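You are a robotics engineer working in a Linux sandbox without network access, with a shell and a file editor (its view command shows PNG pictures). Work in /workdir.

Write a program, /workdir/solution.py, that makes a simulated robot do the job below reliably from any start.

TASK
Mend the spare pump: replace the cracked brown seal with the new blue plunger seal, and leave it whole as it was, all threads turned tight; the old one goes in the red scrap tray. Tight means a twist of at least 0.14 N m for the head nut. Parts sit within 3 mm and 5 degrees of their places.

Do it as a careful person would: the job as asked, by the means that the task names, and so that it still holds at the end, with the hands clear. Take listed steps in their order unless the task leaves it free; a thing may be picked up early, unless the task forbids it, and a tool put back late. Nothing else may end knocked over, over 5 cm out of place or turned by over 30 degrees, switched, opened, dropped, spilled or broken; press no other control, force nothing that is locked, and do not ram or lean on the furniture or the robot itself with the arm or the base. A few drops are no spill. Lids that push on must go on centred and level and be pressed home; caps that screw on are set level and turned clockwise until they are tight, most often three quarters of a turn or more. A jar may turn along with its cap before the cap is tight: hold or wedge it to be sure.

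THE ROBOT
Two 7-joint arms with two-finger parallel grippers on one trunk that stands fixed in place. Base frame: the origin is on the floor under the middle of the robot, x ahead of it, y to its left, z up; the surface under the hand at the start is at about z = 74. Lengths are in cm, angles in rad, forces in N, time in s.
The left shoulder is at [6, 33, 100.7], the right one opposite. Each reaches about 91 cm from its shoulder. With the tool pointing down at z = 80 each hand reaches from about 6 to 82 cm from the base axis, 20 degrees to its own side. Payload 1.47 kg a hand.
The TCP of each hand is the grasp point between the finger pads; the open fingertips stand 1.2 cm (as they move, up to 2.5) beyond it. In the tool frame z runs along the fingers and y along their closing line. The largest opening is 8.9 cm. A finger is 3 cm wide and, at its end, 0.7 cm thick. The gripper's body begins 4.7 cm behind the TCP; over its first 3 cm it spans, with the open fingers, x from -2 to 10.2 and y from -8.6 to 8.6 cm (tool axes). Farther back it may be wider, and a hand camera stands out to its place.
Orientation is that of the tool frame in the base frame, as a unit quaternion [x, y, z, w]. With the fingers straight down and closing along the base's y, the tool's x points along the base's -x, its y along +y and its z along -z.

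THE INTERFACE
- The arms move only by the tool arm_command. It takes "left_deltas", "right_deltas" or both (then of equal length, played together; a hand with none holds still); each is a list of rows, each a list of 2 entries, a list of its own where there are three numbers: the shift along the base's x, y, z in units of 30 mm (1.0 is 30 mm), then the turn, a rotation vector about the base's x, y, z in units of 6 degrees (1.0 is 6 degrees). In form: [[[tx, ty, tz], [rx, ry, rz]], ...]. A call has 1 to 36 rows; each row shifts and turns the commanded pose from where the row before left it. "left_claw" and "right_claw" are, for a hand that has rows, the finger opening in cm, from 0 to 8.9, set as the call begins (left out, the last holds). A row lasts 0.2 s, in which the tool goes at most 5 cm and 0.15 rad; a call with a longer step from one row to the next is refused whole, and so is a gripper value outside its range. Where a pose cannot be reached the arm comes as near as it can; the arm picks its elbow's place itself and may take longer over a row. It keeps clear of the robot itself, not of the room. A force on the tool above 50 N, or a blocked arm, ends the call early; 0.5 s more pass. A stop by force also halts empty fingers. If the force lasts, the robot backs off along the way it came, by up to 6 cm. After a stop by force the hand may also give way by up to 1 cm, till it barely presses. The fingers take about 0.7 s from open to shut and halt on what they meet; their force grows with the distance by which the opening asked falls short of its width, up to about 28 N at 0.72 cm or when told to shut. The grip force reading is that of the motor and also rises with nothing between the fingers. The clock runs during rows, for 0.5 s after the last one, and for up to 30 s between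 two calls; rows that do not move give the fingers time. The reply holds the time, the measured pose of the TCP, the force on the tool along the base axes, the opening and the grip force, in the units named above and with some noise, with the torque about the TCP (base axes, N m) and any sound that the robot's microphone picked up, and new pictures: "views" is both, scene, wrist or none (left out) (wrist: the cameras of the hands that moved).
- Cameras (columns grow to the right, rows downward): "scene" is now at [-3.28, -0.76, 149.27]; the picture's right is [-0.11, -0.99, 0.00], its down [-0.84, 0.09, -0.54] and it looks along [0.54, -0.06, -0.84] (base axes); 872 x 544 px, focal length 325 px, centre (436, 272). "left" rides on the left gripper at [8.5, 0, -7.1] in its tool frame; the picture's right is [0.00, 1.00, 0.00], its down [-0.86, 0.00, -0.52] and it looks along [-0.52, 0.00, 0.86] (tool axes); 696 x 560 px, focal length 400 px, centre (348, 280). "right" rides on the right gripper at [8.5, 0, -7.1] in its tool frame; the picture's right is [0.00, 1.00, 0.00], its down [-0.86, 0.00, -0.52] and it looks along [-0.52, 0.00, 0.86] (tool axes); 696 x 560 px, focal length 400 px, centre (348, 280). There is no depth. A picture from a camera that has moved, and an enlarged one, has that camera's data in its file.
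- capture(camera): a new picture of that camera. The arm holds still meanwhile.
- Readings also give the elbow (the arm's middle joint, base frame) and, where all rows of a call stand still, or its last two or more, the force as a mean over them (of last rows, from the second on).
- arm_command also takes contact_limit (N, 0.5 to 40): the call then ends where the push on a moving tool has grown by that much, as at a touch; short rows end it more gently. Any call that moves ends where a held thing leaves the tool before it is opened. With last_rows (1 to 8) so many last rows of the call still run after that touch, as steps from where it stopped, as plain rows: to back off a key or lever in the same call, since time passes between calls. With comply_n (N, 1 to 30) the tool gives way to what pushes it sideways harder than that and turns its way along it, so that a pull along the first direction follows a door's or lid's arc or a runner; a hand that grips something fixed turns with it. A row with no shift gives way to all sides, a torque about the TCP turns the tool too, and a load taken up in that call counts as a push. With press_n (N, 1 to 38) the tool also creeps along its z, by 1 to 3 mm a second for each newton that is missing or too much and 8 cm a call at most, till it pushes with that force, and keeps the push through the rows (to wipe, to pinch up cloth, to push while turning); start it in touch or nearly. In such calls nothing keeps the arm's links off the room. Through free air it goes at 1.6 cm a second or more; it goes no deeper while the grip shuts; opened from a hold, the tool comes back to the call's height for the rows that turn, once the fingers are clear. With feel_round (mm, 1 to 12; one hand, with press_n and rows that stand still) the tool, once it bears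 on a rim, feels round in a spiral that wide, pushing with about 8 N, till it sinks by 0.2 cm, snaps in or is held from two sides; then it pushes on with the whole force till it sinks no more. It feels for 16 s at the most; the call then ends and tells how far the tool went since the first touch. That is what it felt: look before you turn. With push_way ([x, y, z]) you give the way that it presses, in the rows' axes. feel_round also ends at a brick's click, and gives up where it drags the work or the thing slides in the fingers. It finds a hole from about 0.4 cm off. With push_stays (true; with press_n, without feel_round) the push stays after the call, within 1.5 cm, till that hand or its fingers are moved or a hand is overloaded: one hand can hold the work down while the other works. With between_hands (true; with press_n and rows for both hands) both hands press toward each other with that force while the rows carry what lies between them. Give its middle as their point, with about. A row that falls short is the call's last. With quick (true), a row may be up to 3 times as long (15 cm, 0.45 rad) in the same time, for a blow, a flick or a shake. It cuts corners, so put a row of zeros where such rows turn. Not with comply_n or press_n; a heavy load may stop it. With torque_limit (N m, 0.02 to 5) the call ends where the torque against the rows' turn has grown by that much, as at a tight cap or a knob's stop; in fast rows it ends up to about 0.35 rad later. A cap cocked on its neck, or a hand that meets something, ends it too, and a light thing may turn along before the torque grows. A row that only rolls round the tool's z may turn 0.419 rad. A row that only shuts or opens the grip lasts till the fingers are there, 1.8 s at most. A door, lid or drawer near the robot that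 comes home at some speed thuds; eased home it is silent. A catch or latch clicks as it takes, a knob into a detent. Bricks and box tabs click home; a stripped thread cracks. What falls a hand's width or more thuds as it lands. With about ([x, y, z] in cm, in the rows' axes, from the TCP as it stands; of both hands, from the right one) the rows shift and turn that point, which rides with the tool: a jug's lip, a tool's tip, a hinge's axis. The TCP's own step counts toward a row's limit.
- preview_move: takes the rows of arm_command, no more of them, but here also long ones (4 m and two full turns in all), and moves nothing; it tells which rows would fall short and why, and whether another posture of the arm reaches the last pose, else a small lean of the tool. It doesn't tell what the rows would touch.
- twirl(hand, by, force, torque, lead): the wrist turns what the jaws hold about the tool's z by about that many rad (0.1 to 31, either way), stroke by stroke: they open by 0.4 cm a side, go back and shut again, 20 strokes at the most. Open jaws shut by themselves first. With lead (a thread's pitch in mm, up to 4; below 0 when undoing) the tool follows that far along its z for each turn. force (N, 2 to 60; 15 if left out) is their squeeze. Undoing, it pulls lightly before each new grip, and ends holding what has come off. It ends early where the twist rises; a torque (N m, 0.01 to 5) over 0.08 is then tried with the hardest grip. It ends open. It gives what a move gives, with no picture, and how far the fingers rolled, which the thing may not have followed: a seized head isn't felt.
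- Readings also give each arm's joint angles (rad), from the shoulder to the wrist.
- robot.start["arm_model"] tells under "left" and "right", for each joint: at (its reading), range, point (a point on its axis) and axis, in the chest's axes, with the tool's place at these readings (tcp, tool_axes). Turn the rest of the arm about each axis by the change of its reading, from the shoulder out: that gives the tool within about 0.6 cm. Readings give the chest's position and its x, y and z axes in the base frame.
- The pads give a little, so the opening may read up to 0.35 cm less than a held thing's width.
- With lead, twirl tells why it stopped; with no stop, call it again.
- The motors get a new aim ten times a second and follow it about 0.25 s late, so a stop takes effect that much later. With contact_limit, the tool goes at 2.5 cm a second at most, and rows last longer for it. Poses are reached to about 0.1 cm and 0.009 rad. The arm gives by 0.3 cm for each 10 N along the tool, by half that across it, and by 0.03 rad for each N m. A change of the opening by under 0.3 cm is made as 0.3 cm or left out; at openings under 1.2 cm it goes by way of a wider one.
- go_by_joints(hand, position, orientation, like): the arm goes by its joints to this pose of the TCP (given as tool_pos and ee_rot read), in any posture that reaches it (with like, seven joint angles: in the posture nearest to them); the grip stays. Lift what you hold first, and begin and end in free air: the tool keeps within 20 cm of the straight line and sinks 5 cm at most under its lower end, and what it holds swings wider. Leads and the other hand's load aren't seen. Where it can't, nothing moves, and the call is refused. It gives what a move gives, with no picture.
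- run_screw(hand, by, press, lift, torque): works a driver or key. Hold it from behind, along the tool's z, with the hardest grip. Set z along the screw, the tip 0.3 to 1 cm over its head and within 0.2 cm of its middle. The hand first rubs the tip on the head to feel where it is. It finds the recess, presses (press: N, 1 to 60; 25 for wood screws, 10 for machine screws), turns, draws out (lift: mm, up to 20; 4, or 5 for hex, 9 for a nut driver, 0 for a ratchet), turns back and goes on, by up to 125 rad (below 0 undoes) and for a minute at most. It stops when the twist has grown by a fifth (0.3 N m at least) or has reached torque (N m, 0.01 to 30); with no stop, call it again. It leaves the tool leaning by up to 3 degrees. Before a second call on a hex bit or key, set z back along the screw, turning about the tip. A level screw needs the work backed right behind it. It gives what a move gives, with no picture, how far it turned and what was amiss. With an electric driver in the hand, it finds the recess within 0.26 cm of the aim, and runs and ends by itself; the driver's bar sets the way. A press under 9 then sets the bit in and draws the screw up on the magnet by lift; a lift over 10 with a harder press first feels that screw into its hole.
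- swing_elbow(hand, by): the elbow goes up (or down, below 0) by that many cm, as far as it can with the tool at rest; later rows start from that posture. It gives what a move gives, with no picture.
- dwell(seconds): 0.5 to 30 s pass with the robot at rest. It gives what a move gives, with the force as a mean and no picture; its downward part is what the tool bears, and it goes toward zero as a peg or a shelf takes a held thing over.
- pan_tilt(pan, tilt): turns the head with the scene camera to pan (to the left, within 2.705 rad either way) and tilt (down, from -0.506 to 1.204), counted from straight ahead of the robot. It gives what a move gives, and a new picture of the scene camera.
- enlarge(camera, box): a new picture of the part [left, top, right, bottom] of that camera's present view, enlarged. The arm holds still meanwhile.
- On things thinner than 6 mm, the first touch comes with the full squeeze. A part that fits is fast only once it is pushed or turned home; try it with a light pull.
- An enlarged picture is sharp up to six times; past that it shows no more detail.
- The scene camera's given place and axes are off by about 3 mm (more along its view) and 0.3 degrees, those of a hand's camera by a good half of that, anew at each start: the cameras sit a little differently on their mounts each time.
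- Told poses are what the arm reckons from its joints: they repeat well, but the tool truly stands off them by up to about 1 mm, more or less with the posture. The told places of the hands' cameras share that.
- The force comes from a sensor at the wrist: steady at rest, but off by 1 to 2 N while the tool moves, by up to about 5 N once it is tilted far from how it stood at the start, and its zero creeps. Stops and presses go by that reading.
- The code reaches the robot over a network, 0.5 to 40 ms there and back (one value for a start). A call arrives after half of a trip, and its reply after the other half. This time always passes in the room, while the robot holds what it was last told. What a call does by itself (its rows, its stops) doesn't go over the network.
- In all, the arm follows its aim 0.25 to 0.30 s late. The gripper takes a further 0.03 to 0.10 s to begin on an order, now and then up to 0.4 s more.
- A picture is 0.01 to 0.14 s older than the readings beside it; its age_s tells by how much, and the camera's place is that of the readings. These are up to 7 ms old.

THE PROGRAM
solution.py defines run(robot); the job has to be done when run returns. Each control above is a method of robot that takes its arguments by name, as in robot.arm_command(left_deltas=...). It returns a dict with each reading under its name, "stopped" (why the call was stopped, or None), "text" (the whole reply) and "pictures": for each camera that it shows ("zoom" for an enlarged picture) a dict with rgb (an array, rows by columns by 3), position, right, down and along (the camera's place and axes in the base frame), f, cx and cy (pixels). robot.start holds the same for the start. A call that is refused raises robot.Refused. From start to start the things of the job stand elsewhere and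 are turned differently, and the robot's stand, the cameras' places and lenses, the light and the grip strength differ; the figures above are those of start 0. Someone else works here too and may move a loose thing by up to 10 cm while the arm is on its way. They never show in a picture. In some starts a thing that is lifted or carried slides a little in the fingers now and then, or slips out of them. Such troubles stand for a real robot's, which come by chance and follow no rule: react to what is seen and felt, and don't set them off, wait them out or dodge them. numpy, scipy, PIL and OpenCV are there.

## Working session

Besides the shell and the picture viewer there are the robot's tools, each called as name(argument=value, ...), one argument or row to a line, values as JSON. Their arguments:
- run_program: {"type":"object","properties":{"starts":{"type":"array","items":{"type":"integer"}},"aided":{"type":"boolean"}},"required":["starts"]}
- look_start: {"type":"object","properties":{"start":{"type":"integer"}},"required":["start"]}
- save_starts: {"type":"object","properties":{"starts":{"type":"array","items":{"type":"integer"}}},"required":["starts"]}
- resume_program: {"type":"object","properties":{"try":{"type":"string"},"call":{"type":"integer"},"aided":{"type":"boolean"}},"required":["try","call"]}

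Start 0 reads:
time_s: 0.0
left_tool_pos: [36.09, 28.99, 109.42]
left_ee_rot: [0.0, 1.0, 0.0, 0.0]
left_contact_force: [0.0, 0.0, 0.0]
left_wrist_torque: [0.0, 0.0, 0.0]
left_opening: 8.87
left_finger_force: 0.0
left_joint angles: [1.4, -0.96, -0.709, 2.155, -0.574, 1.775, -2.328]
left_elbow: [5.7, 54.99, 120.8]
right_tool_pos: [37.81, -10.13, 109.22]
right_ee_rot: [0.0, 1.0, 0.0, 0.0]
right_contact_force: [0.0, 0.0, 0.0]
right_wrist_torque: [0.0, 0.0, 0.0]
right_opening: 8.87
right_finger_force: 0.1
right_joint angles: [0.829, -0.295, -0.173, 1.979, -0.051, 1.452, -2.471]
right_elbow: [4.18, -36.22, 130.19]
chest position: [-0.01, -0.02, 100.72]
chest axes: [[1.0, -0.0002, 0.0], [0.0002, 1.0, 0.0], [0.0, 0.0, 1.0]]
head pan, tilt: [-0.108, 1.0]
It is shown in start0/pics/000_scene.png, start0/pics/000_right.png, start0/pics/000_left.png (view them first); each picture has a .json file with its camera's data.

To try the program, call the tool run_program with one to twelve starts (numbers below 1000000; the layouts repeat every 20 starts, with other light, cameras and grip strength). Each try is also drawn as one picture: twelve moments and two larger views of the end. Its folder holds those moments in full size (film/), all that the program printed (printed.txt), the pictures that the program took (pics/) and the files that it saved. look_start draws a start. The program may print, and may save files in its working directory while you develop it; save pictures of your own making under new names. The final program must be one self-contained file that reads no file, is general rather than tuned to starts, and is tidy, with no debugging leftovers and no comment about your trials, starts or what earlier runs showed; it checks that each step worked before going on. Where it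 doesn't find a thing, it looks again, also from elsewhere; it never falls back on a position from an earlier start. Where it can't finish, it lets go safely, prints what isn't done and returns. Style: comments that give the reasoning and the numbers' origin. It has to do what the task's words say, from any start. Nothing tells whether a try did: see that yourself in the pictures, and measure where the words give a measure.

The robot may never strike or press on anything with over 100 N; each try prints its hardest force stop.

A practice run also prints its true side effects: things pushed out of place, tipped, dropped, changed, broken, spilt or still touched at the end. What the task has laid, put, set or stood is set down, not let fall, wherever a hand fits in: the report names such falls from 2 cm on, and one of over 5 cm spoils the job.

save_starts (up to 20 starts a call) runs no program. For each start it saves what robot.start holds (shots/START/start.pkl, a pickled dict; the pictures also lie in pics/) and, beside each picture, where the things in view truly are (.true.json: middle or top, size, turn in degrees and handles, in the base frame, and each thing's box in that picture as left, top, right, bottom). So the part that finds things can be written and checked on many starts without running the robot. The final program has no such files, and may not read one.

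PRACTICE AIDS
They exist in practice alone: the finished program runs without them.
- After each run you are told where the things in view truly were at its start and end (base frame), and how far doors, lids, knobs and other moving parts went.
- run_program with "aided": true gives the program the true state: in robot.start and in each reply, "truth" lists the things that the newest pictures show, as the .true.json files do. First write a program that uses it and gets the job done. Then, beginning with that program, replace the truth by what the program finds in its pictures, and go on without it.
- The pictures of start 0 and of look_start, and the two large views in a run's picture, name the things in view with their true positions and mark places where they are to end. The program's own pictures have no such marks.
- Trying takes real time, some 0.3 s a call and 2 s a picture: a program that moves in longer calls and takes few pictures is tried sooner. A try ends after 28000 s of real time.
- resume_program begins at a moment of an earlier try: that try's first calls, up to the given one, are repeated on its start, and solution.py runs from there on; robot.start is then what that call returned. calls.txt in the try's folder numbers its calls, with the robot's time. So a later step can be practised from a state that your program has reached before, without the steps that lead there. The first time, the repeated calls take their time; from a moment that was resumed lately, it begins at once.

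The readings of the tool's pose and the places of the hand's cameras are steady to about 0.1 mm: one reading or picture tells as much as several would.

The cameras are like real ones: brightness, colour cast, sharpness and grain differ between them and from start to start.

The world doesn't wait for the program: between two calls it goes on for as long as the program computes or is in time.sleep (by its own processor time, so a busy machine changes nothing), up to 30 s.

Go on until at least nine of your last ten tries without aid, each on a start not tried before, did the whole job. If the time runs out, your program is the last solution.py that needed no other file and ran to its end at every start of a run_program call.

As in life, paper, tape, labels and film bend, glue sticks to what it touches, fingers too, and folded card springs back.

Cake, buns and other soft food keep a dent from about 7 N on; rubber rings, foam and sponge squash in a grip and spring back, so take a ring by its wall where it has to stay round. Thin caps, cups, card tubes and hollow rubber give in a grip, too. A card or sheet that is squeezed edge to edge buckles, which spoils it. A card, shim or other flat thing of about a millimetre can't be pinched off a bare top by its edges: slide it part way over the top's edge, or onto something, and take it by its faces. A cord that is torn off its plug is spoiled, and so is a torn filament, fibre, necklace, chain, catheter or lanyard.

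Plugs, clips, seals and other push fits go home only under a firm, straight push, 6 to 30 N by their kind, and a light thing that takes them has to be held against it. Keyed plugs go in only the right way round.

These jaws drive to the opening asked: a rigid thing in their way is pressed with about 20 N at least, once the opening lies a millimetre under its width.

```bash
cd /workdir; ls -laR . | head -50; for f in start0/pics/*.json; do echo $f; cat $f; echo; done; nproc; free -g; python3 -V
```

```text
.:
total 16
drwxr-xr-x  4 agent agent 4096 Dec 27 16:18 .
drwxr-xr-x 22 root  root  4096 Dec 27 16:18 ..
drwxr-xr-x  2 agent agent 4096 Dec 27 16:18 pics
drwxr-xr-x  3 agent agent 4096 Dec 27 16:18 start0

./pics:
total 8
drwxr-xr-x 2 agent agent 4096 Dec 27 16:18 .
drwxr-xr-x 4 agent agent 4096 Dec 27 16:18 ..

./start0:
total 12
drwxr-xr-x 3 agent agent 4096 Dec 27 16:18 .
drwxr-xr-x 4 agent agent 4096 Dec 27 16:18 ..
drwxr-xr-x 2 agent agent 4096 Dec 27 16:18 pics

./start0/pics:
total 1440
drwxr-xr-x 2 agent agent   4096 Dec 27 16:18 .
drwxr-xr-x 3 agent agent   4096 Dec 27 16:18 ..
-rw-r--r-- 1 agent agent    191 Jan  1  1970 000_left.json
-rw-r--r-- 1 agent agent 428214 Jan  1  1970 000_left.png
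-rw-r--r-- 1 agent agent    195 Jan  1  1970 000_right.json
-rw-r--r-- 1 agent agent 423168 Jan  1  1970 000_right.png
-rw-r--r-- 1 agent agent    197 Jan  1  1970 000_scene.json
-rw-r--r-- 1 agent agent 595316 Jan  1  1970 000_scene.png
start0/pics/000_left.json
{"position": [27.66, 28.96, 116.54], "right": [-0.001, 1.0, -0.0021], "down": [0.856, 0.002, 0.5169], "along": [0.5169, -0.0013, -0.856], "f": 400.0, "cx": 348.0, "cy": 280.0, "age_s": 0.087}
start0/pics/000_right.json
{"position": [29.41, -10.1, 116.33], "right": [-0.0011, 1.0, -0.0017], "down": [0.8557, 0.0018, 0.5175], "along": [0.5175, -0.0009, -0.8557], "f": 400.0, "cx": 348.0, "cy": 280.0, "age_s": 0.081}
start0/pics/000_scene.json
{"position": [-3.28, -0.76, 149.27], "right": [-0.1088, -0.9941, 0.0], "down": [-0.8368, 0.0916, -0.5398], "along": [0.5366, -0.0587, -0.8418], "f": 324.8, "cx": 436.0, "cy": 272.0, "age_s": 0.092}
2
               total        used        free      shared  buff/cache   available
Mem:               3           0           3           0           0           3
Swap:              0           0           0
Python 3.13.15
```

View /workdir/start0/pics/000_scene.png

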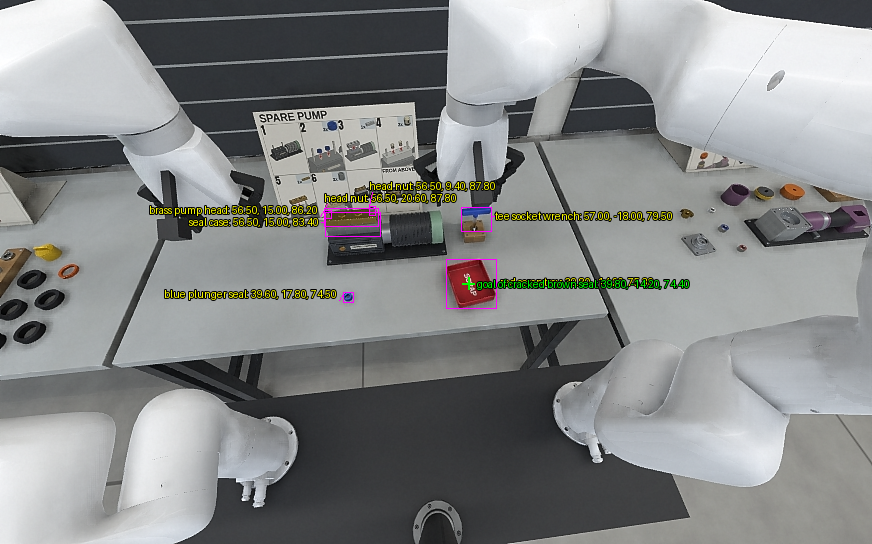

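View /workdir/start0/pics/000_right.png

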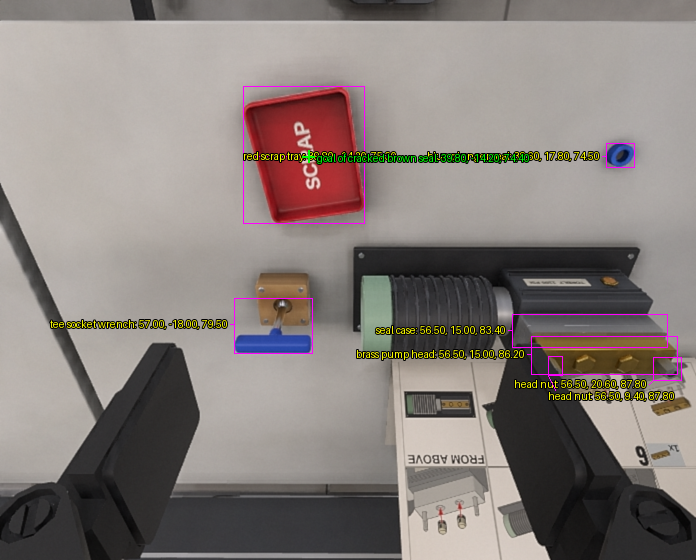

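View /workdir/start0/pics/000_left.png

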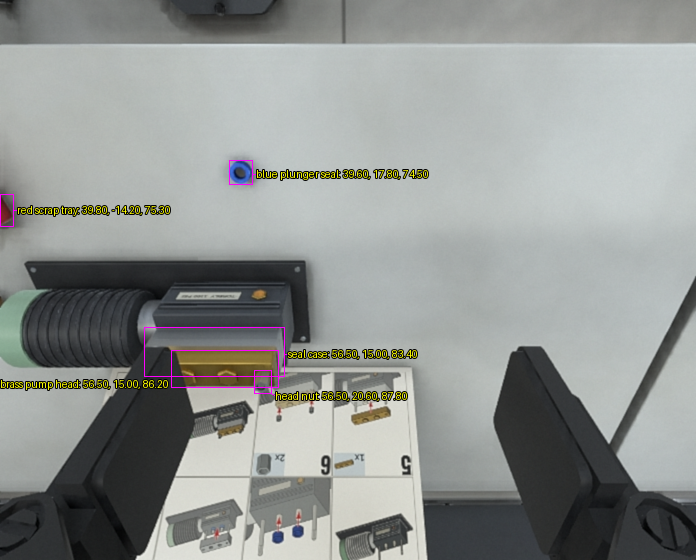

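save_starts(
  starts=[0,1,2,3,4,5,6,7,8,9,10,11,12,13,14,15,16,17,18,19],
)

```text
shots/0: start.pkl, pics/000_scene.true.json, pics/000_right.true.json, pics/000_left.true.json
shots/1: start.pkl, pics/000_scene.true.json, pics/000_right.true.json, pics/000_left.true.json
shots/2: start.pkl, pics/000_scene.true.json, pics/000_right.true.json, pics/000_left.true.json
shots/3: start.pkl, pics/000_scene.true.json, pics/000_right.true.json, pics/000_left.true.json
shots/4: start.pkl, pics/000_scene.true.json, pics/000_right.true.json, pics/000_left.true.json
shots/5: start.pkl, pics/000_scene.true.json, pics/000_right.true.json, pics/000_left.true.json
shots/6: start.pkl, pics/000_scene.true.json, pics/000_right.true.json, pics/000_left.true.json
shots/7: start.pkl, pics/000_scene.true.json, pics/000_right.true.json, pics/000_left.true.json
shots/8: start.pkl, pics/000_scene.true.json, pics/000_right.true.json, pics/000_left.true.json
shots/9: start.pkl, pics/000_scene.true.json, pics/000_right.true.json, pics/000_left.true.json
shots/10: start.pkl, pics/000_scene.true.json, pics/000_right.true.json, pics/000_left.true.json
shots/11: start.pkl, pics/000_scene.true.json, pics/000_right.true.json, pics/000_left.true.json
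shots/12: start.pkl, pics/000_scene.true.json, pics/000_right.true.json, pics/000_left.true.json
shots/13: start.pkl, pics/000_scene.true.json, pics/000_right.true.json, pics/000_left.true.json
shots/14: start.pkl, pics/000_scene.true.json, pics/000_right.true.json, pics/000_left.true.json
shots/15: start.pkl, pics/000_scene.true.json, pics/000_right.true.json, pics/000_left.true.json
shots/16: start.pkl, pics/000_scene.true.json, pics/000_right.true.json, pics/000_left.true.json
shots/17: start.pkl, pics/000_scene.true.json, pics/000_right.true.json, pics/000_left.true.json
shots/18: start.pkl, pics/000_scene.true.json, pics/000_right.true.json, pics/000_left.true.json
shots/19: start.pkl, pics/000_scene.true.json, pics/000_right.true.json, pics/000_left.true.json
```

```bash
cd /workdir; cat > solution.py <<'E'
import numpy as np
from PIL import Image
def run(robot):
    print(robot.start.keys())
    for k,v in robot.start.items():
        if k not in('pictures',): print(k, v)
    r=robot.arm_command(right_deltas=[[[-0.3,-1.0,0],[0,0,0]]]*6, left_deltas=[[[-0.3,0.5,0],[0,0,0]]]*6)
    print(r['text'])
    r=robot.enlarge(camera='scene',box=[245,95,425,215])
    print(r.keys())
    r=robot.enlarge(camera='scene',box=[310,180,500,280])
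    r=robot.enlarge(camera='scene',box=[250,100,340,170])
    r=robot.enlarge(camera='scene',box=[330,100,420,170])
    r=robot.enlarge(camera='scene',box=[265,160,355,220])
    r=robot.enlarge(camera='scene',box=[340,160,430,220])
E
```

```text
(no output)
```

run_program(
  starts=[0],
  aided=true,
)

```text
start 0: the program ran to its end; ended at 2 s after 7 calls; force stops 0; side effects: none; picture: runs/002_start0/film.png
truly, at the start (base frame, cm): blue plunger seal middle [39.6, 17.8, 74.5], turned -154.0 degrees; seal case middle [56.5, 15.0, 83.4], turned -90.0 degrees; brass pump head middle [56.5, 15.0, 86.2], turned -90.0 degrees; head nut middle [56.5, 20.6, 87.8], turned -90.0 degrees; head nut middle [56.5, 9.4, 87.8], turned -90.0 degrees; red scrap tray top [39.8, -14.2, 74.4], turned -171.0 degrees; tee socket wrench middle [57.0, -18.0, 79.5], turned -90.0 degrees; red scrap tray middle [39.8, -14.2, 75.3], turned -171.0 degrees
truly, at the end (base frame, cm): blue plunger seal middle [39.6, 17.8, 74.5], turned -154.0 degrees; seal case middle [56.5, 15.0, 83.4], turned -90.0 degrees; brass pump head middle [56.5, 15.0, 86.2], turned -90.0 degrees; head nut middle [56.5, 20.6, 87.8], turned -90.0 degrees; head nut middle [56.5, 9.4, 87.8], turned -90.0 degrees; red scrap tray top [39.8, -14.2, 74.4], turned -171.0 degrees; red scrap tray middle [39.8, -14.2, 75.3], turned -171.0 degrees; tee socket wrench middle [57.0, -18.0, 79.5], turned -90.0 degrees
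 [1.3994, -0.9608, -0.70791, 2.15496, -0.57509, 1.77587, -2.32897], 'range': [[-3.05433, 3.05433], [-2.02458, 2.05949], [-3.05433, 3.05433], [-0.05236, 3.15905], [-3.05433, 3.05433], [-1.65806, 3.10669], [-3.05433, 3.05433]], 'point': [[6.0, 33.0, 0.0], [6.0, 33.0, 0.0], [1.91, 56.66, 16.79], [5.66, 54.99, 20.06], [30.88, 34.51, 33.39], [30.88, 34.51, 33.39], [36.1, 28.99, 23.69]], 'axis': [[0.0, 0.0, -1.0], [0.9854, 0.1705, 0.0], [0.1398, -0.8076, -0.5729], [0.6851, 0.4966, -0.5329], [-0.6734, 0.7107, -0.2035], [0.726, 0.6877, -0.0006], [0.0005, 0.0003, 1.0]], 'slides': [False, False, False, False, False, False, False], 'tcp': [36.09, 28.99, 8.71], 'tool_axes': [[-1.0, -0.0001, 0.0005], [-0.0001, 1.0, -0.0003], [-0.0005, -0.0003, -1.0]]}, 'right': {'at': [0.82903, -0.29531, -0.17209, 1.9799, -0.05027, 1.45246, -2.47139], 'range': [[-3.05433, 3.05433], [-2.02458, 2.05949], [-3.05433, 3.05433], [-0.05236, 3.15905], [-3.05433, 3.05433], [-1.65806, 3.10669], [-3.05433, 3.05433]], 'point': [[6.0, -33.0, 0.0], [6.0, -33.0, 0.0], [0.24, -39.29, 28.03], [4.25, -36.24, 29.54], [31.86, -14.86, 33.2], [31.86, -14.86, 33.2], [37.82, -10.13, 23.5]], 'axis': [[0.0, 0.0, 1.0], [-0.7373, 0.6756, 0.0], [-0.1966, -0.2145, 0.9567], [-0.6158, 0.7864, 0.0498], [0.7783, 0.6169, -0.1175], [-0.6212, 0.7837, -0.0001], [0.0005, 0.0002, -1.0]], 'slides': [False, False, False, False, False, False, False], 'tcp': [37.82, -10.13, 8.52], 'tool_axes': [[-1.0, -0.0001, -0.0005], [-0.0001, 1.0, 0.0002], [0.0005, 0.0002, -1.0]]}}
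time_s: 2.0
left_tool_pos: [30.68, 38.0, 109.41]
left_ee_rot: [0.0, 1.0, -0.001, 0.0]
left_contact_force: [0.1, -0.2, 0.3]
left_wrist_torque: [0.04, 0.02, 0.0]
left_opening: 8.87
left_finger_force: 0.1
left_joint angles: [1.211, -1.211, -0.609, 2.238, -0.62, 1.967, -2.438]
left_elbow: [-0.32, 58.3, 115.0]
right_tool_pos: [32.43, -28.15, 109.22]
right_ee_rot: [0.0, 1.0, 0.001, 0.001]
right_contact_force: [0.1, 0.0, -0.5]
right_wrist_torque: [0.01, 0.01, -0.01]
right_opening: 8.87
right_finger_force: 0.0
right_joint angles: [0.689, -0.761, -0.316, 2.278, -0.215, 1.597, -2.69]
right_elbow: [-5.8, -44.8, 125.4]
left joints allow a turn about the tool's z of: [1.396, -6.283]
right joints allow a turn about the tool's z of: [6.283, -1.745]
chest position: [-0.01, -0.02, 100.72]
chest axes: [[1.0, 0.0, 0.0], [0.0, 1.0, 0.0], [0.0, 0.0, 1.0]]
head pan, tilt: [-0.108, 1.0]
dict_keys(['stopped', 'text', '4.53 times; it has an f, cx and cy of its own', 'truth', 'pictures'])
```

```bash
cd /workdir; ls -R runs | head -50; cat runs/002_start0/calls.txt; head -c 5000 runs/002_start0/printed.txt; cat shots/0/pics/000_scene.true.json
```

```text
runs:
002_start0

runs/002_start0:
calls.txt
film
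film.png
pics
printed.txt
solution.py

runs/002_start0/film:
00_0s.png
01_0s.png
02_0s.png
03_0s.png
04_0s.png
05_0s.png
06_2s.png
07_2s.png
08_2s.png
09_2s.png
10_2s.png
11_2s.png

runs/002_start0/pics:
000_left.json
000_left.png
000_right.json
000_right.png
000_scene.json
000_scene.png
002_zoom.json
002_zoom.png
003_zoom.json
003_zoom.png
004_zoom.json
004_zoom.png
005_zoom.json
005_zoom.png
006_zoom.json
006_zoom.png
007_zoom.json
007_zoom.png
1 2.0 s arm_command
2 2.0 s enlarge
3 2.0 s enlarge
4 2.1 s enlarge
5 2.1 s enlarge
6 2.1 s enlarge
7 2.2 s enlarge
dict_keys(['stopped', 'text', 'time_s', 'left_tool_pos', 'left_ee_rot', 'left_contact_force', 'left_wrist_torque', 'left_opening', 'left_finger_force', 'left_joint angles', 'left_elbow', 'right_tool_pos', 'right_ee_rot', 'right_contact_force', 'right_wrist_torque', 'right_opening', 'right_finger_force', 'right_joint angles', 'right_elbow', 'chest position', 'chest axes', 'head pan, tilt', 'truth', 'pictures', 'arm_model'])
stopped None
text time_s: 0.0
left_tool_pos: [36.09, 28.99, 109.42]
left_ee_rot: [0.0, 1.0, 0.0, 0.0]
left_contact_force: [0.0, 0.0, 0.0]
left_wrist_torque: [0.0, 0.0, 0.0]
left_opening: 8.87
left_finger_force: 0.0
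left_joint angles: [1.4, -0.96, -0.709, 2.155, -0.574, 1.775, -2.328]
left_elbow: [5.7, 54.99, 120.8]
right_tool_pos: [37.81, -10.13, 109.22]
right_ee_rot: [0.0, 1.0, 0.0, 0.0]
right_contact_force: [0.0, 0.0, 0.0]
right_wrist_torque: [0.0, 0.0, 0.0]
right_opening: 8.87
right_finger_force: 0.1
right_joint angles: [0.829, -0.295, -0.173, 1.979, -0.051, 1.452, -2.471]
right_elbow: [4.18, -36.22, 130.19]
chest position: [-0.01, -0.02, 100.72]
chest axes: [[1.0, -0.0002, 0.0], [0.0002, 1.0, 0.0], [0.0, 0.0, 1.0]]
head pan, tilt: [-0.108, 1.0]
time_s 0.0
left_tool_pos [36.09, 28.99, 109.42]
left_ee_rot [0.0, 1.0, 0.0, 0.0]
left_contact_force [0.0, 0.0, 0.0]
left_wrist_torque [0.0, 0.0, 0.0]
left_opening 8.87
left_finger_force 0.0
left_joint angles [1.4, -0.96, -0.709, 2.155, -0.574, 1.775, -2.328]
left_elbow [5.7, 54.99, 120.8]
right_tool_pos [37.81, -10.13, 109.22]
right_ee_rot [0.0, 1.0, 0.0, 0.0]
right_contact_force [0.0, 0.0, 0.0]
right_wrist_torque [0.0, 0.0, 0.0]
right_opening 8.87
right_finger_force 0.1
right_joint angles [0.829, -0.295, -0.173, 1.979, -0.051, 1.452, -2.471]
right_elbow [4.18, -36.22, 130.19]
chest position [-0.01, -0.02, 100.72]
chest axes [[1.0, -0.0002, 0.0], [0.0002, 1.0, 0.0], [0.0, 0.0, 1.0]]
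head pan, tilt [-0.108, 1.0]
truth [{'name': 'blue plunger seal', 'centre': [39.6, 17.8, 74.5], 'size': [2.2, 2.1, 1.1], 'yaw': -154.0, 'tilt': 0, 'foot_top_z': [74.0, 75.1]}, {'name': 'seal case', 'centre': [56.5, 15.0, 83.4], 'size': [13.6, 4.2, 3.2], 'yaw': -90.0, 'tilt': 0, 'foot_top_z': [81.8, 85.0]}, {'name': 'brass pump head', 'centre': [56.5, 15.0, 86.2], 'size': [13.2, 3.2, 2.5], 'yaw': -90.0, 'tilt': 0, 'foot_top_z': [85.0, 87.5]}, {'name': 'head nut', 'centre': [56.5, 20.6, 87.8], 'size': [1.3, 1.5, 1.6], 'yaw': -90.0, 'tilt': 0, 'foot_top_z': [87.0, 88.6]}, {'name': 'head nut', 'centre': [56.5, 9.4, 87.8], 'size': [1.3, 1.5, 1.6], 'yaw': -90.0, 'tilt': 0, 'foot_top_z': [87.0, 88.6]}, {'name': 'red scrap tray', 'top': [39.8, -14.2, 74.4], 'size': [11.0, 9.0], 'yaw': -171.0}, {'name': 'tee socket wrench', 'centre': [57.0, -18.0, 79.5], 'size': [8.0, 2.2, 10.3], 'yaw': -90.0, 'tilt': 0, 'foot_top_z': [74.4, 84.7]}, {'name': 'red scrap tray', 'centre': [39.8, -14.2, 75.3], 'size': [12.0, 10.0, 2.6], 'yaw': -171.0, 'tilt': 0, 'foot_top_z': [74.0, 76.6]}]
arm_model {'left': {'at': [1.3994, -0.9608, -0.70791, 2.15496, -0.57509, 1.77587, -2.32897], 'range': [[-3.05433, 3.05433], [-2.02458, 2.05949], [-3.05433, 3.05433], [-0.05236, 3.15905], [-3.05433, 3.05433], [-1.65806, 3.10669], [-3.05433, 3.05433]], 'point': [[6.0, 33.0, 0.0], [6.0, 33.0, 0.0], [1.91, 56.66, 16.79], [5.66, 54.99, 20.06], [30.88, 34.51, 33.39], [30.88, 34.51, 33.39], [36.1, 28.99, 23.69]], 'axis': [[0.0, 0.0, -1.0], [0.9854, 0.1705, 0.0], [0.1398, -0.8076, -0.5729], [0.6851, 0.4966, -0.5329], [-0.6734, 0.7107, -0.2035], [0.726, 0.6877, -0.0006], [0.0005, 0.0003, 1.0]], 'slides': [False, False, False, False, False, False, False], 'tcp': [36.09, 28.99, 8.71], 'tool_axes': [[-1.0, -0.0001, 0.0005], [-0.0001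, 1.0, -0.0003], [-0.0005, -0.0003, -1.0]]}, 'right': {'at': [0.82903, -0.29531, -0.17209, 1.9799, -0.05027, 1.45246, -2.47139], 'range': [[-3.05433, 3.05433], [-2.02458, 2.05949], [-3.05433, 3.05433], [-0.05236, 3.15905], [-3.05433, 3.05433], [-1.65806, 3.10669], [-3.05433, 3.05433]], 'point': [[6.0, -33.0, 0.0], [6.0, -33.0, 0.0], [0.24, -39.29, 28.03], [4.25, -36.24, 29.54], [31.86, -14.86, 33.2], [31.86, -14.86, 33.2], [37.82, -10.13, 23.5]], 'axis': [[0.0, 0.0, 1.0], [-0.7373, 0.6756, 0.0], [-0.1966, -0.2145, 0.9567], [-0.6158, 0.7864, 0.0498], [0.7783, 0.6169, -0.1175], [-0.6212, 0.7837, -0.0001], [0.0005, 0.0002, -1.0]], 'slides': [False, False, False, False, False, False, False], 'tcp': [37.82, -10.13, 8.52], 'tool_axes': [[-1.0, -0.0001, -0.0005], [-0.0001, 1.0, 0.0002], [0.0005, 0.0002, -1.0]]}}
time_s: 2.0
left_tool_pos: [30.68, 38.0, 109.41]
left_ee_rot: [0.0, 1.0, -0.001, 0.0]
left_contact_force: [0.1, -0.2, 0.3]
left_wrist_torque: [0.04, 0.02, 0.0]
left_opening: 8.87
left_finger_force: 0.1
left_joint angles: [1.211, -1.211, -0.609, 2.238, -0.62, 1.967, -2.438]
left_elbow: [-0.32, 58.3, 115.0]
right_tool_pos: [32.43, -28.15, 109.22]
right_ee_rot: [0.0, 1.0, 0.001, 0.001]
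right_contact_force: [0.1, 0.0, -0.5]
right_wrist_torque: [0.01, 0.01, -0.01]
right_opening: 8.87
right_finger_{"time_s": 0.0, "things": [{"name": "blue plunger seal", "centre": [39.6, 17.8, 74.5], "size": [2.2, 2.1, 1.1], "yaw": -154.0, "tilt": 0, "foot_top_z": [74.0, 75.1], "box": [343, 292, 353, 302]}, {"name": "seal case", "centre": [56.5, 15.0, 83.4], "size": [13.6, 4.2, 3.2], "yaw": -90.0, "tilt": 0, "foot_top_z": [81.8, 85.0], "box": [325, 212, 380, 236]}, {"name": "brass pump head", "centre": [56.5, 15.0, 86.2], "size": [13.2, 3.2, 2.5], "yaw": -90.0, "tilt": 0, "foot_top_z": [85.0, 87.5], "box": [324, 208, 378, 226]}, {"name": "head nut", "centre": [56.5, 20.6, 87.8], "size": [1.3, 1.5, 1.6], "yaw": -90.0, "tilt": 0, "foot_top_z": [87.0, 88.6], "box": [324, 210, 331, 218]}, {"name": "head nut", "centre": [56.5, 9.4, 87.8], "size": [1.3, 1.5, 1.6], "yaw": -90.0, "tilt": 0, "foot_top_z": [87.0, 88.6], "box": [369, 206, 375, 215]}, {"name": "red scrap tray", "top": [39.8, -14.2, 74.4], "size": [11.0, 9.0], "yaw": -171.0}, {"name": "tee socket wrench", "centre": [57.0, -18.0, 79.5], "size": [8.0, 2.2, 10.3], "yaw": -90.0, "tilt": 0, "foot_top_z": [74.4, 84.7], "box": [461, 207, 491, 231]}, {"name": "red scrap tray", "centre": [39.8, -14.2, 75.3], "size": [12.0, 10.0, 2.6], "yaw": -171.0, "tilt": 0, "foot_top_z": [74.0, 76.6], "box": [446, 259, 496, 308]}]}
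```

View /workdir/runs/002_start0/pics/002_zoom.png

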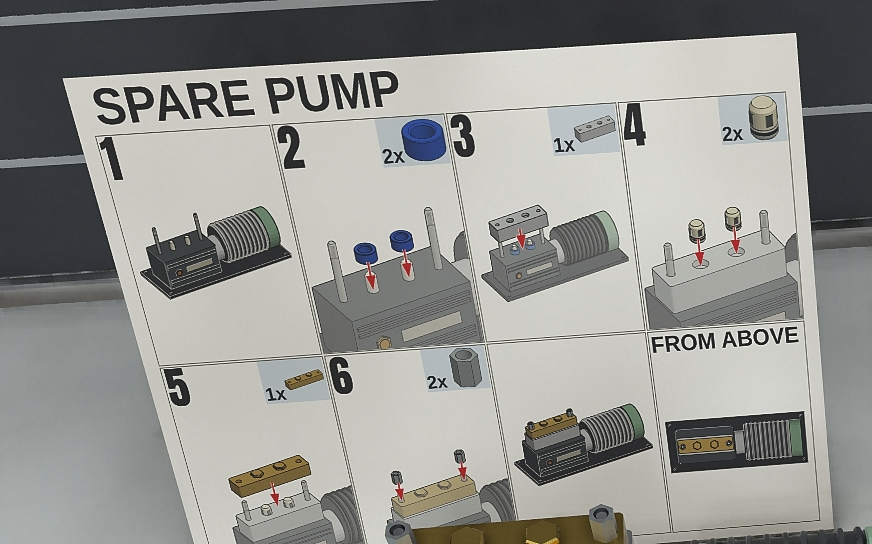

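View /workdir/runs/002_start0/pics/003_zoom.png

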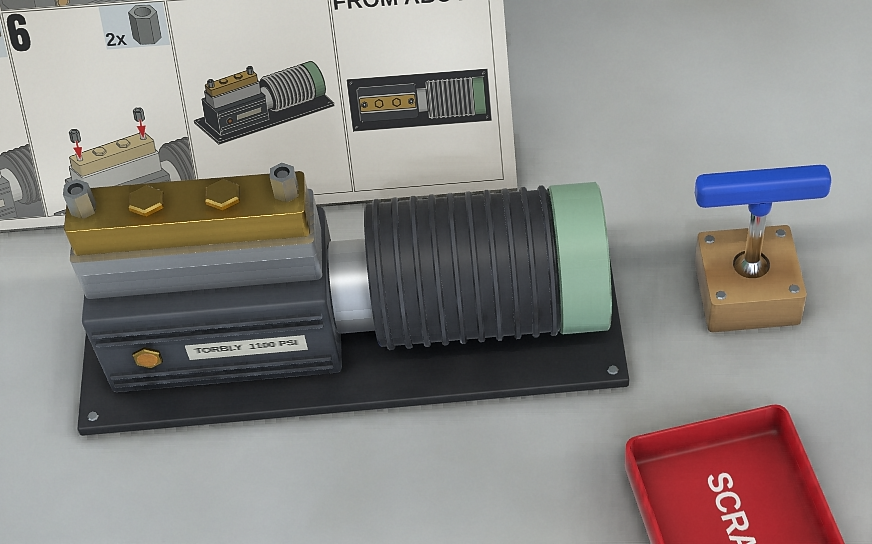

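```bash
cd /workdir; cat > /tmp/t.py <<'E'
import json,pickle
for s in range(20):
    d=pickle.load(open(f'shots/{s}/start.pkl','rb'))
    th={}
    for c in('scene','left','right'):
        for t in json.load(open(f'shots/{s}/pics/000_{c}.true.json'))['things']:
            th[(t['name'],tuple(t.get('centre',t.get('top'))))]=t
    print(s,d['left_tool_pos'],d['right_tool_pos'],d['head pan, tilt'],d['pictures']['scene']['position'],d['pictures']['scene']['f'],d['pictures']['left']['f'],d['pictures']['right']['f'], d['chest position'])
    for k,t in th.items(): 
        if 'top' in t: continue
        print('     ',t['name'],t.get('centre'),t['size'],t['yaw'],t.get('foot_top_z'))
E
python3 /tmp/t.py
```

```text
0 [36.09, 28.99, 109.42] [37.81, -10.13, 109.22] [-0.108, 1.0] [ -3.28  -0.76 149.27] 324.8 400.0 400.0 [-0.01, -0.02, 100.72]
      blue plunger seal [39.6, 17.8, 74.5] [2.2, 2.1, 1.1] -154.0 [74.0, 75.1]
      seal case [56.5, 15.0, 83.4] [13.6, 4.2, 3.2] -90.0 [81.8, 85.0]
      brass pump head [56.5, 15.0, 86.2] [13.2, 3.2, 2.5] -90.0 [85.0, 87.5]
      head nut [56.5, 20.6, 87.8] [1.3, 1.5, 1.6] -90.0 [87.0, 88.6]
      head nut [56.5, 9.4, 87.8] [1.3, 1.5, 1.6] -90.0 [87.0, 88.6]
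      tee socket wrench [57.0, -18.0, 79.5] [8.0, 2.2, 10.3] -90.0 [74.4, 84.7]
      red scrap tray [39.8, -14.2, 75.3] [12.0, 10.0, 2.6] -171.0 [74.0, 76.6]
1 [37.22, 12.21, 111.07] [41.41, -20.66, 106.48] [-0.168, 0.672] [ -1.72  -1.44 151.85] 326.6 400.0 400.0 [0.0, 0.01, 100.69]
      blue plunger seal [50.5, -11.0, 74.5] [2.2, 2.1, 1.1] 66.0 [74.0, 75.1]
      seal case [61.5, 0.0, 83.4] [13.6, 4.2, 3.2] -90.0 [81.8, 85.0]
      brass pump head [61.5, 0.0, 86.2] [13.2, 3.2, 2.5] -90.0 [85.0, 87.5]
      head nut [61.5, 5.6, 87.8] [1.3, 1.5, 1.6] -90.0 [87.0, 88.6]
      head nut [61.5, -5.6, 87.8] [1.3, 1.5, 1.6] -90.0 [87.0, 88.6]
      tee socket wrench [62.0, -33.0, 79.5] [8.0, 2.2, 10.3] -90.0 [74.4, 84.7]
      red scrap tray [46.0, -36.0, 75.3] [12.0, 10.0, 2.6] -90.0 [74.0, 76.6]
2 [36.97, 27.92, 115.13] [37.93, -9.77, 107.95] [0.031, 0.932] [ -2.83   0.23 149.76] 377.0 400.0 400.0 [-0.0, -0.02, 100.7]
      blue plunger seal [42.0, -14.4, 74.5] [2.2, 2.1, 1.1] -37.0 [74.0, 75.1]
      seal case [56.5, 10.0, 83.4] [13.6, 4.2, 3.2] -90.0 [81.8, 85.0]
      brass pump head [56.5, 10.0, 86.2] [13.2, 3.2, 2.5] -90.0 [85.0, 87.5]
      head nut [56.5, 15.6, 87.8] [1.3, 1.5, 1.6] -90.0 [87.0, 88.6]
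      head nut [56.5, 4.4, 87.8] [1.3, 1.5, 1.6] -90.0 [87.0, 88.6]
      tee socket wrench [57.0, -23.0, 79.5] [8.0, 2.2, 10.3] -90.0 [74.4, 84.7]
      red scrap tray [41.8, 7.3, 75.3] [12.0, 10.0, 2.6] 47.0 [74.0, 76.6]
3 [31.97, 22.64, 117.31] [37.6, -10.91, 113.6] [-0.086, 0.892] [ -2.63  -0.65 150.07] 359.4 400.0 400.0 [-0.02, 0.01, 100.68]
      blue plunger seal [50.8, 8.1, 74.5] [2.2, 2.1, 1.1] 165.0 [74.0, 75.1]
      seal case [61.5, 15.0, 83.4] [13.6, 4.2, 3.2] -90.0 [81.8, 85.0]
      brass pump head [61.5, 15.0, 86.2] [13.2, 3.2, 2.5] -90.0 [85.0, 87.5]
      head nut [61.5, 20.6, 87.8] [1.3, 1.5, 1.6] -90.0 [87.0, 88.6]
      head nut [61.5, 9.4, 87.8] [1.3, 1.5, 1.6] -90.0 [87.0, 88.6]
      tee socket wrench [62.0, -18.0, 79.5] [8.0, 2.2, 10.3] -90.0 [74.4, 84.7]
      red scrap tray [46.0, -21.0, 75.3] [12.0, 10.0, 2.6] -90.0 [74.0, 76.6]
4 [37.15, 12.48, 109.67] [41.08, -21.27, 107.71] [-0.236, 1.201] [ -4.76  -1.31 148.02] 386.1 400.0 400.0 [-0.0, -0.01, 100.71]
      blue plunger seal [22.3, -8.7, 74.5] [2.2, 2.1, 1.1] -116.0 [74.0, 75.1]
      seal case [46.5, 5.0, 83.4] [13.6, 4.2, 3.2] -90.0 [81.8, 85.0]
      brass pump head [46.5, 5.0, 86.2] [13.2, 3.2, 2.5] -90.0 [85.0, 87.5]
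      head nut [46.5, 10.6, 87.8] [1.3, 1.5, 1.6] -90.0 [87.0, 88.6]
      head nut [46.5, -0.6, 87.8] [1.3, 1.5, 1.6] -90.0 [87.0, 88.6]
      tee socket wrench [47.0, -28.0, 79.5] [8.0, 2.2, 10.3] -90.0 [74.4, 84.7]
      red scrap tray [34.2, -26.2, 75.3] [12.0, 10.0, 2.6] 150.0 [74.0, 76.6]
5 [35.95, 15.69, 112.47] [36.11, -15.17, 109.07] [-0.239, 1.014] [ -3.52  -1.63 149.18] 441.4 400.0 400.0 [0.02, -0.0, 100.67]
      blue plunger seal [28.8, -17.5, 74.5] [2.2, 2.1, 1.1] 115.0 [74.0, 75.1]
      seal case [46.5, 5.0, 83.4] [13.6, 4.2, 3.2] -90.0 [81.8, 85.0]
      brass pump head [46.5, 5.0, 86.2] [13.2, 3.2, 2.5] -90.0 [85.0, 87.5]
      head nut [46.5, 10.6, 87.8] [1.3, 1.5, 1.6] -90.0 [87.0, 88.6]
      head nut [46.5, -0.6, 87.8] [1.3, 1.5, 1.6] -90.0 [87.0, 88.6]
      tee socket wrench [47.0, -28.0, 79.5] [8.0, 2.2, 10.3] -90.0 [74.4, 84.7]
      red scrap tray [31.0, -31.0, 75.3] [12.0, 10.0, 2.6] -90.0 [74.0, 76.6]
6 [43.03, 17.13, 107.26] [35.63, -16.26, 117.17] [-0.159, 0.97] [ -3.14  -1.13 149.48] 442.0 400.0 400.0 [-0.01, -0.01, 100.71]
      blue plunger seal [40.1, -15.2, 74.5] [2.2, 2.1, 1.1] 161.0 [74.0, 75.1]
      seal case [51.5, 5.0, 83.4] [13.6, 4.2, 3.2] -90.0 [81.8, 85.0]
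      brass pump head [51.5, 5.0, 86.2] [13.2, 3.2, 2.5] -90.0 [85.0, 87.5]
      head nut [51.5, 10.6, 87.8] [1.3, 1.5, 1.6] -90.0 [87.0, 88.6]
      head nut [51.5, -0.6, 87.8] [1.3, 1.5, 1.6] -90.0 [87.0, 88.6]
      tee socket wrench [52.0, -28.0, 79.5] [8.0, 2.2, 10.3] -90.0 [74.4, 84.7]
      pump leaflet [73.1, 3.3, 87.3] [42.0, 19.3, 26.5] -74.0 [74.0, 100.5]
      red scrap tray [36.0, -31.0, 75.3] [12.0, 10.0, 2.6] -90.0 [74.0, 76.6]
7 [32.22, 22.31, 113.34] [36.64, -13.76, 111.64] [-0.138, 1.023] [ -3.45  -0.94 149.11] 416.0 400.0 400.0 [0.02, 0.02, 100.71]
      blue plunger seal [35.7, -8.6, 74.5] [2.2, 2.1, 1.1] -90.0 [74.0, 75.1]
      seal case [46.5, 10.0, 83.4] [13.6, 4.2, 3.2] -90.0 [81.8, 85.0]
      brass pump head [46.5, 10.0, 86.2] [13.2, 3.2, 2.5] -90.0 [85.0, 87.5]
      head nut [46.5, 15.6, 87.8] [1.3, 1.5, 1.6] -90.0 [87.0, 88.6]
      head nut [46.5, 4.4, 87.8] [1.3, 1.5, 1.6] -90.0 [87.0, 88.6]
      tee socket wrench [47.0, -23.0, 79.5] [8.0, 2.2, 10.3] -90.0 [74.4, 84.7]
      red scrap tray [31.8, -21.3, 75.3] [12.0, 10.0, 2.6] -129.0 [74.0, 76.6]
8 [36.34, 14.6, 112.68] [34.72, -18.27, 114.81] [-0.309, 0.983] [ -3.46  -2.16 149.4 ] 436.7 400.0 400.0 [-0.02, 0.01, 100.7]
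      blue plunger seal [60.2, 5.2, 74.5] [2.2, 2.1, 1.1] -82.0 [74.0, 75.1]
      seal case [51.5, 0.0, 83.4] [13.6, 4.2, 3.2] -90.0 [81.8, 85.0]
      brass pump head [51.5, 0.0, 86.2] [13.2, 3.2, 2.5] -90.0 [85.0, 87.5]
      head nut [51.5, 5.6, 87.8] [1.3, 1.5, 1.6] -90.0 [87.0, 88.6]
      head nut [51.5, -5.6, 87.8] [1.3, 1.5, 1.6] -90.0 [87.0, 88.6]
      tee socket wrench [52.0, -33.0, 79.5] [8.0, 2.2, 10.3] -90.0 [74.4, 84.7]
      red scrap tray [32.7, -31.8, 75.3] [12.0, 10.0, 2.6] 60.0 [74.0, 76.6]
9 [34.71, 18.23, 111.85] [37.83, -10.0, 115.46] [-0.077, 0.902] [ -2.69  -0.58 149.98] 403.2 400.0 400.0 [-0.0, -0.01, 100.7]
      blue plunger seal [43.7, -8.1, 74.5] [2.2, 2.1, 1.1] -177.0 [74.0, 75.1]
      seal case [61.5, 10.0, 83.4] [13.6, 4.2, 3.2] -90.0 [81.8, 85.0]
      brass pump head [61.5, 10.0, 86.2] [13.2, 3.2, 2.5] -90.0 [85.0, 87.5]
      head nut [61.5, 15.6, 87.8] [1.3, 1.5, 1.6] -90.0 [87.0, 88.6]
      head nut [61.5, 4.4, 87.8] [1.3, 1.5, 1.6] -90.0 [87.0, 88.6]
      red scrap tray [45.6, -19.3, 75.3] [12.0, 10.0, 2.6] -146.0 [74.0, 76.6]
      tee socket wrench [62.0, -23.0, 79.5] [8.0, 2.2, 10.3] -90.0 [74.4, 84.7]
10 [39.2, 24.63, 107.1] [38.37, -7.8, 116.84] [0.124, 1.054] [ -3.63   0.82 148.91] 379.3 400.0 400.0 [0.01, -0.01, 100.7]
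      blue plunger seal [33.9, 3.3, 74.5] [2.2, 2.1, 1.1] -145.0 [74.0, 75.1]
      seal case [46.5, 15.0, 83.4] [13.6, 4.2, 3.2] -90.0 [81.8, 85.0]
      brass pump head [46.5, 15.0, 86.2] [13.2, 3.2, 2.5] -90.0 [85.0, 87.5]
      head nut [46.5, 20.6, 87.8] [1.3, 1.5, 1.6] -90.0 [87.0, 88.6]
      head nut [46.5, 9.4, 87.8] [1.3, 1.5, 1.6] -90.0 [87.0, 88.6]
      tee socket wrench [47.0, -18.0, 79.5] [8.0, 2.2, 10.3] -90.0 [74.4, 84.7]
      pump leaflet [69.3, 5.9, 87.3] [42.0, 19.3, 26.5] -107.0 [74.0, 100.5]
      red scrap tray [29.2, -13.2, 75.3] [12.0, 10.0, 2.6] 33.0 [74.0, 76.6]
11 [36.25, 14.75, 114.54] [36.6, -14.05, 110.25] [-0.216, 0.991] [ -3.35  -1.5  149.34] 379.7 400.0 400.0 [-0.0, -0.0, 100.68]
      blue plunger seal [62.5, -13.5, 74.5] [2.2, 2.1, 1.1] -10.0 [74.0, 75.1]
      seal case [46.5, 5.0, 83.4] [13.6, 4.2, 3.2] -90.0 [81.8, 85.0]
      brass pump head [46.5, 5.0, 86.2] [13.2, 3.2, 2.5] -90.0 [85.0, 87.5]
      head nut [46.5, 10.6, 87.8] [1.3, 1.5, 1.6] -90.0 [87.0, 88.6]
      head nut [46.5, -0.6, 87.8] [1.3, 1.5, 1.6] -90.0 [87.0, 88.6]
      tee socket wrench [47.0, -28.0, 79.5] [8.0, 2.2, 10.3] -90.0 [74.4, 84.7]
      red scrap tray [31.0, -31.0, 75.3] [12.0, 10.0, 2.6] -90.0 [74.0, 76.6]
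12 [37.72, 10.54, 114.58] [36.15, -15.07, 113.44] [-0.052, 0.956] [ -2.97  -0.38 149.59] 408.9 400.0 400.0 [0.01, 0.0, 100.71]
      blue plunger seal [37.0, -6.0, 74.5] [2.2, 2.1, 1.1] 177.0 [74.0, 75.1]
      seal case [56.5, 0.0, 83.4] [13.6, 4.2, 3.2] -90.0 [81.8, 85.0]
      brass pump head [56.5, 0.0, 86.2] [13.2, 3.2, 2.5] -90.0 [85.0, 87.5]
      head nut [56.5, 5.6, 87.8] [1.3, 1.5, 1.6] -90.0 [87.0, 88.6]
      head nut [56.5, -5.6, 87.8] [1.3, 1.5, 1.6] -90.0 [87.0, 88.6]
      red scrap tray [38.8, -23.3, 75.3] [12.0, 10.0, 2.6] -177.0 [74.0, 76.6]
      tee socket wrench [57.0, -33.0, 79.5] [8.0, 2.2, 10.3] -90.0 [74.4, 84.7]
13 [40.25, 22.85, 107.95] [38.42, -7.65, 116.23] [-0.108, 1.0] [ -3.28  -0.75 149.28] 383.0 400.0 400.0 [0.0, -0.0, 100.69]
      blue plunger seal [38.1, 4.9, 74.5] [2.2, 2.1, 1.1] -115.0 [74.0, 75.1]
      seal case [51.5, 10.0, 83.4] [13.6, 4.2, 3.2] -90.0 [81.8, 85.0]
      brass pump head [51.5, 10.0, 86.2] [13.2, 3.2, 2.5] -90.0 [85.0, 87.5]
      head nut [51.5, 15.6, 87.8] [1.3, 1.5, 1.6] -90.0 [87.0, 88.6]
      head nut [51.5, 4.4, 87.8] [1.3, 1.5, 1.6] -90.0 [87.0, 88.6]
      tee socket wrench [52.0, -23.0, 79.5] [8.0, 2.2, 10.3] -90.0 [74.4, 84.7]
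      red scrap tray [33.2, -16.1, 75.3] [12.0, 10.0, 2.6] -109.0 [74.0, 76.6]
14 [37.78, 10.43, 109.44] [36.3, -14.74, 110.1] [-0.206, 1.047] [ -3.68  -1.36 148.96] 324.2 400.0 400.0 [-0.01, -0.01, 100.69]
      blue plunger seal [38.9, -32.3, 74.5] [2.2, 2.1, 1.1] -98.0 [74.0, 75.1]
      seal case [46.5, 0.0, 83.4] [13.6, 4.2, 3.2] -90.0 [81.8, 85.0]
      brass pump head [46.5, 0.0, 86.2] [13.2, 3.2, 2.5] -90.0 [85.0, 87.5]
      head nut [46.5, 5.6, 87.8] [1.3, 1.5, 1.6] -90.0 [87.0, 88.6]
      head nut [46.5, -5.6, 87.8] [1.3, 1.5, 1.6] -90.0 [87.0, 88.6]
      tee socket wrench [47.0, -33.0, 79.5] [8.0, 2.2, 10.3] -90.0 [74.4, 84.7]
      red scrap tray [28.4, -10.2, 75.3] [12.0, 10.0, 2.6] 147.0 [74.0, 76.6]
      pump leaflet [70.8, 4.7, 87.3] [42.0, 19.3, 26.5] -85.0 [74.0, 100.5]
15 [30.48, 24.62, 115.6] [38.56, -6.8, 113.23] [0.059, 1.005] [ -3.28   0.41 149.24] 337.8 400.0 400.0 [-0.01, -0.0, 100.7]
      blue plunger seal [37.7, 15.5, 74.5] [2.2, 2.1, 1.1] -90.0 [74.0, 75.1]
      seal case [51.5, 15.0, 83.4] [13.6, 4.2, 3.2] -90.0 [81.8, 85.0]
      brass pump head [51.5, 15.0, 86.2] [13.2, 3.2, 2.5] -90.0 [85.0, 87.5]
      head nut [51.5, 20.6, 87.8] [1.3, 1.5, 1.6] -90.0 [87.0, 88.6]
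      head nut [51.5, 9.4, 87.8] [1.3, 1.5, 1.6] -90.0 [87.0, 88.6]
      tee socket wrench [52.0, -18.0, 79.5] [8.0, 2.2, 10.3] -90.0 [74.4, 84.7]
      red scrap tray [33.0, -7.8, 75.3] [12.0, 10.0, 2.6] -134.0 [74.0, 76.6]
16 [41.57, 20.39, 107.67] [37.74, -10.35, 112.31] [-0.241, 1.018] [ -3.54  -1.63 149.15] 381.4 400.0 400.0 [-0.02, 0.0, 100.7]
      blue plunger seal [33.3, -14.2, 74.5] [2.2, 2.1, 1.1] -14.0 [74.0, 75.1]
      seal case [46.5, 10.0, 83.4] [13.6, 4.2, 3.2] -90.0 [81.8, 85.0]
      brass pump head [46.5, 10.0, 86.2] [13.2, 3.2, 2.5] -90.0 [85.0, 87.5]
      head nut [46.5, 15.6, 87.8] [1.3, 1.5, 1.6] -90.0 [87.0, 88.6]
      head nut [46.5, 4.4, 87.8] [1.3, 1.5, 1.6] -90.0 [87.0, 88.6]
      tee socket wrench [47.0, -23.0, 79.5] [8.0, 2.2, 10.3] -90.0 [74.4, 84.7]
      pump leaflet [70.1, 12.6, 87.3] [42.0, 19.3, 26.5] -92.0 [74.0, 100.5]
      red scrap tray [31.0, -26.0, 75.3] [12.0, 10.0, 2.6] -90.0 [74.0, 76.6]
17 [37.55, 11.23, 112.13] [42.93, -17.14, 107.27] [-0.3, 1.033] [ -3.75  -2.   149.05] 414.6 400.0 400.0 [-0.02, 0.01, 100.7]
      blue plunger seal [37.0, -8.4, 74.5] [2.2, 2.1, 1.1] 68.0 [74.0, 75.1]
      seal case [46.5, 0.0, 83.4] [13.6, 4.2, 3.2] -90.0 [81.8, 85.0]
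      brass pump head [46.5, 0.0, 86.2] [13.2, 3.2, 2.5] -90.0 [85.0, 87.5]
      head nut [46.5, 5.6, 87.8] [1.3, 1.5, 1.6] -90.0 [87.0, 88.6]
      head nut [46.5, -5.6, 87.8] [1.3, 1.5, 1.6] -90.0 [87.0, 88.6]
      tee socket wrench [47.0, -33.0, 79.5] [8.0, 2.2, 10.3] -90.0 [74.4, 84.7]
      red scrap tray [27.4, -23.5, 75.3] [12.0, 10.0, 2.6] 170.0 [74.0, 76.6]
      pump leaflet [69.0, -7.8, 87.3] [42.0, 19.3, 26.5] -89.0 [74.0, 100.5]
18 [35.0, 17.59, 111.68] [38.7, -6.07, 110.67] [0.026, 0.956] [ -2.97   0.18 149.59] 424.3 400.0 400.0 [-0.02, -0.01, 100.7]
      blue plunger seal [42.4, -21.0, 74.5] [2.2, 2.1, 1.1] -146.0 [74.0, 75.1]
      seal case [56.5, 10.0, 83.4] [13.6, 4.2, 3.2] -90.0 [81.8, 85.0]
      brass pump head [56.5, 10.0, 86.2] [13.2, 3.2, 2.5] -90.0 [85.0, 87.5]
      head nut [56.5, 15.6, 87.8] [1.3, 1.5, 1.6] -90.0 [87.0, 88.6]
      head nut [56.5, 4.4, 87.8] [1.3, 1.5, 1.6] -90.0 [87.0, 88.6]
      red scrap tray [34.7, -2.9, 75.3] [12.0, 10.0, 2.6] -83.0 [74.0, 76.6]
      tee socket wrench [57.0, -23.0, 79.5] [8.0, 2.2, 10.3] -90.0 [74.4, 84.7]
19 [36.76, 28.08, 110.38] [31.92, -2.77, 115.1] [-0.066, 1.04] [ -3.5   -0.45 149.01] 333.7 400.0 400.0 [0.0, -0.0, 100.7]
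      blue plunger seal [35.6, -3.9, 74.5] [2.2, 2.1, 1.1] -109.0 [74.0, 75.1]
      seal case [46.5, 15.0, 83.4] [13.6, 4.2, 3.2] -90.0 [81.8, 85.0]
      brass pump head [46.5, 15.0, 86.2] [13.2, 3.2, 2.5] -90.0 [85.0, 87.5]
      head nut [46.5, 20.6, 87.8] [1.3, 1.5, 1.6] -90.0 [87.0, 88.6]
      head nut [46.5, 9.4, 87.8] [1.3, 1.5, 1.6] -90.0 [87.0, 88.6]
      tee socket wrench [47.0, -18.0, 79.5] [8.0, 2.2, 10.3] -90.0 [74.4, 84.7]
      red scrap tray [31.2, -16.6, 75.3] [12.0, 10.0, 2.6] 12.0 [74.0, 76.6]
```

```bash
cd /workdir; cat > /tmp/m.py <<'E'
from PIL import Image
import sys
ims=[Image.open(f'runs/002_start0/pics/00{i}_zoom.png') for i in (4,5,6,7)]
print([i.size for i in ims])
W=Image.new('RGB',(1744,1088))
for k,i in enumerate(ims): W.paste(i,((k%2)*872,(k//2)*544))
W.save('/tmp/a.png')
for j in range(2):
    W=Image.new('RGB',(1950,1620))
    for k in range(10):
        i=Image.open(f'shots/{j*10+k}/pics/000_scene.png').resize((650,405))
        W.paste(i,((k%3)*650,(k//3)*405))
    W.save(f'/tmp/s{j}.png')
E
python3 /tmp/m.py
```

```text
[(872, 544), (872, 544), (872, 544), (872, 544)]
```

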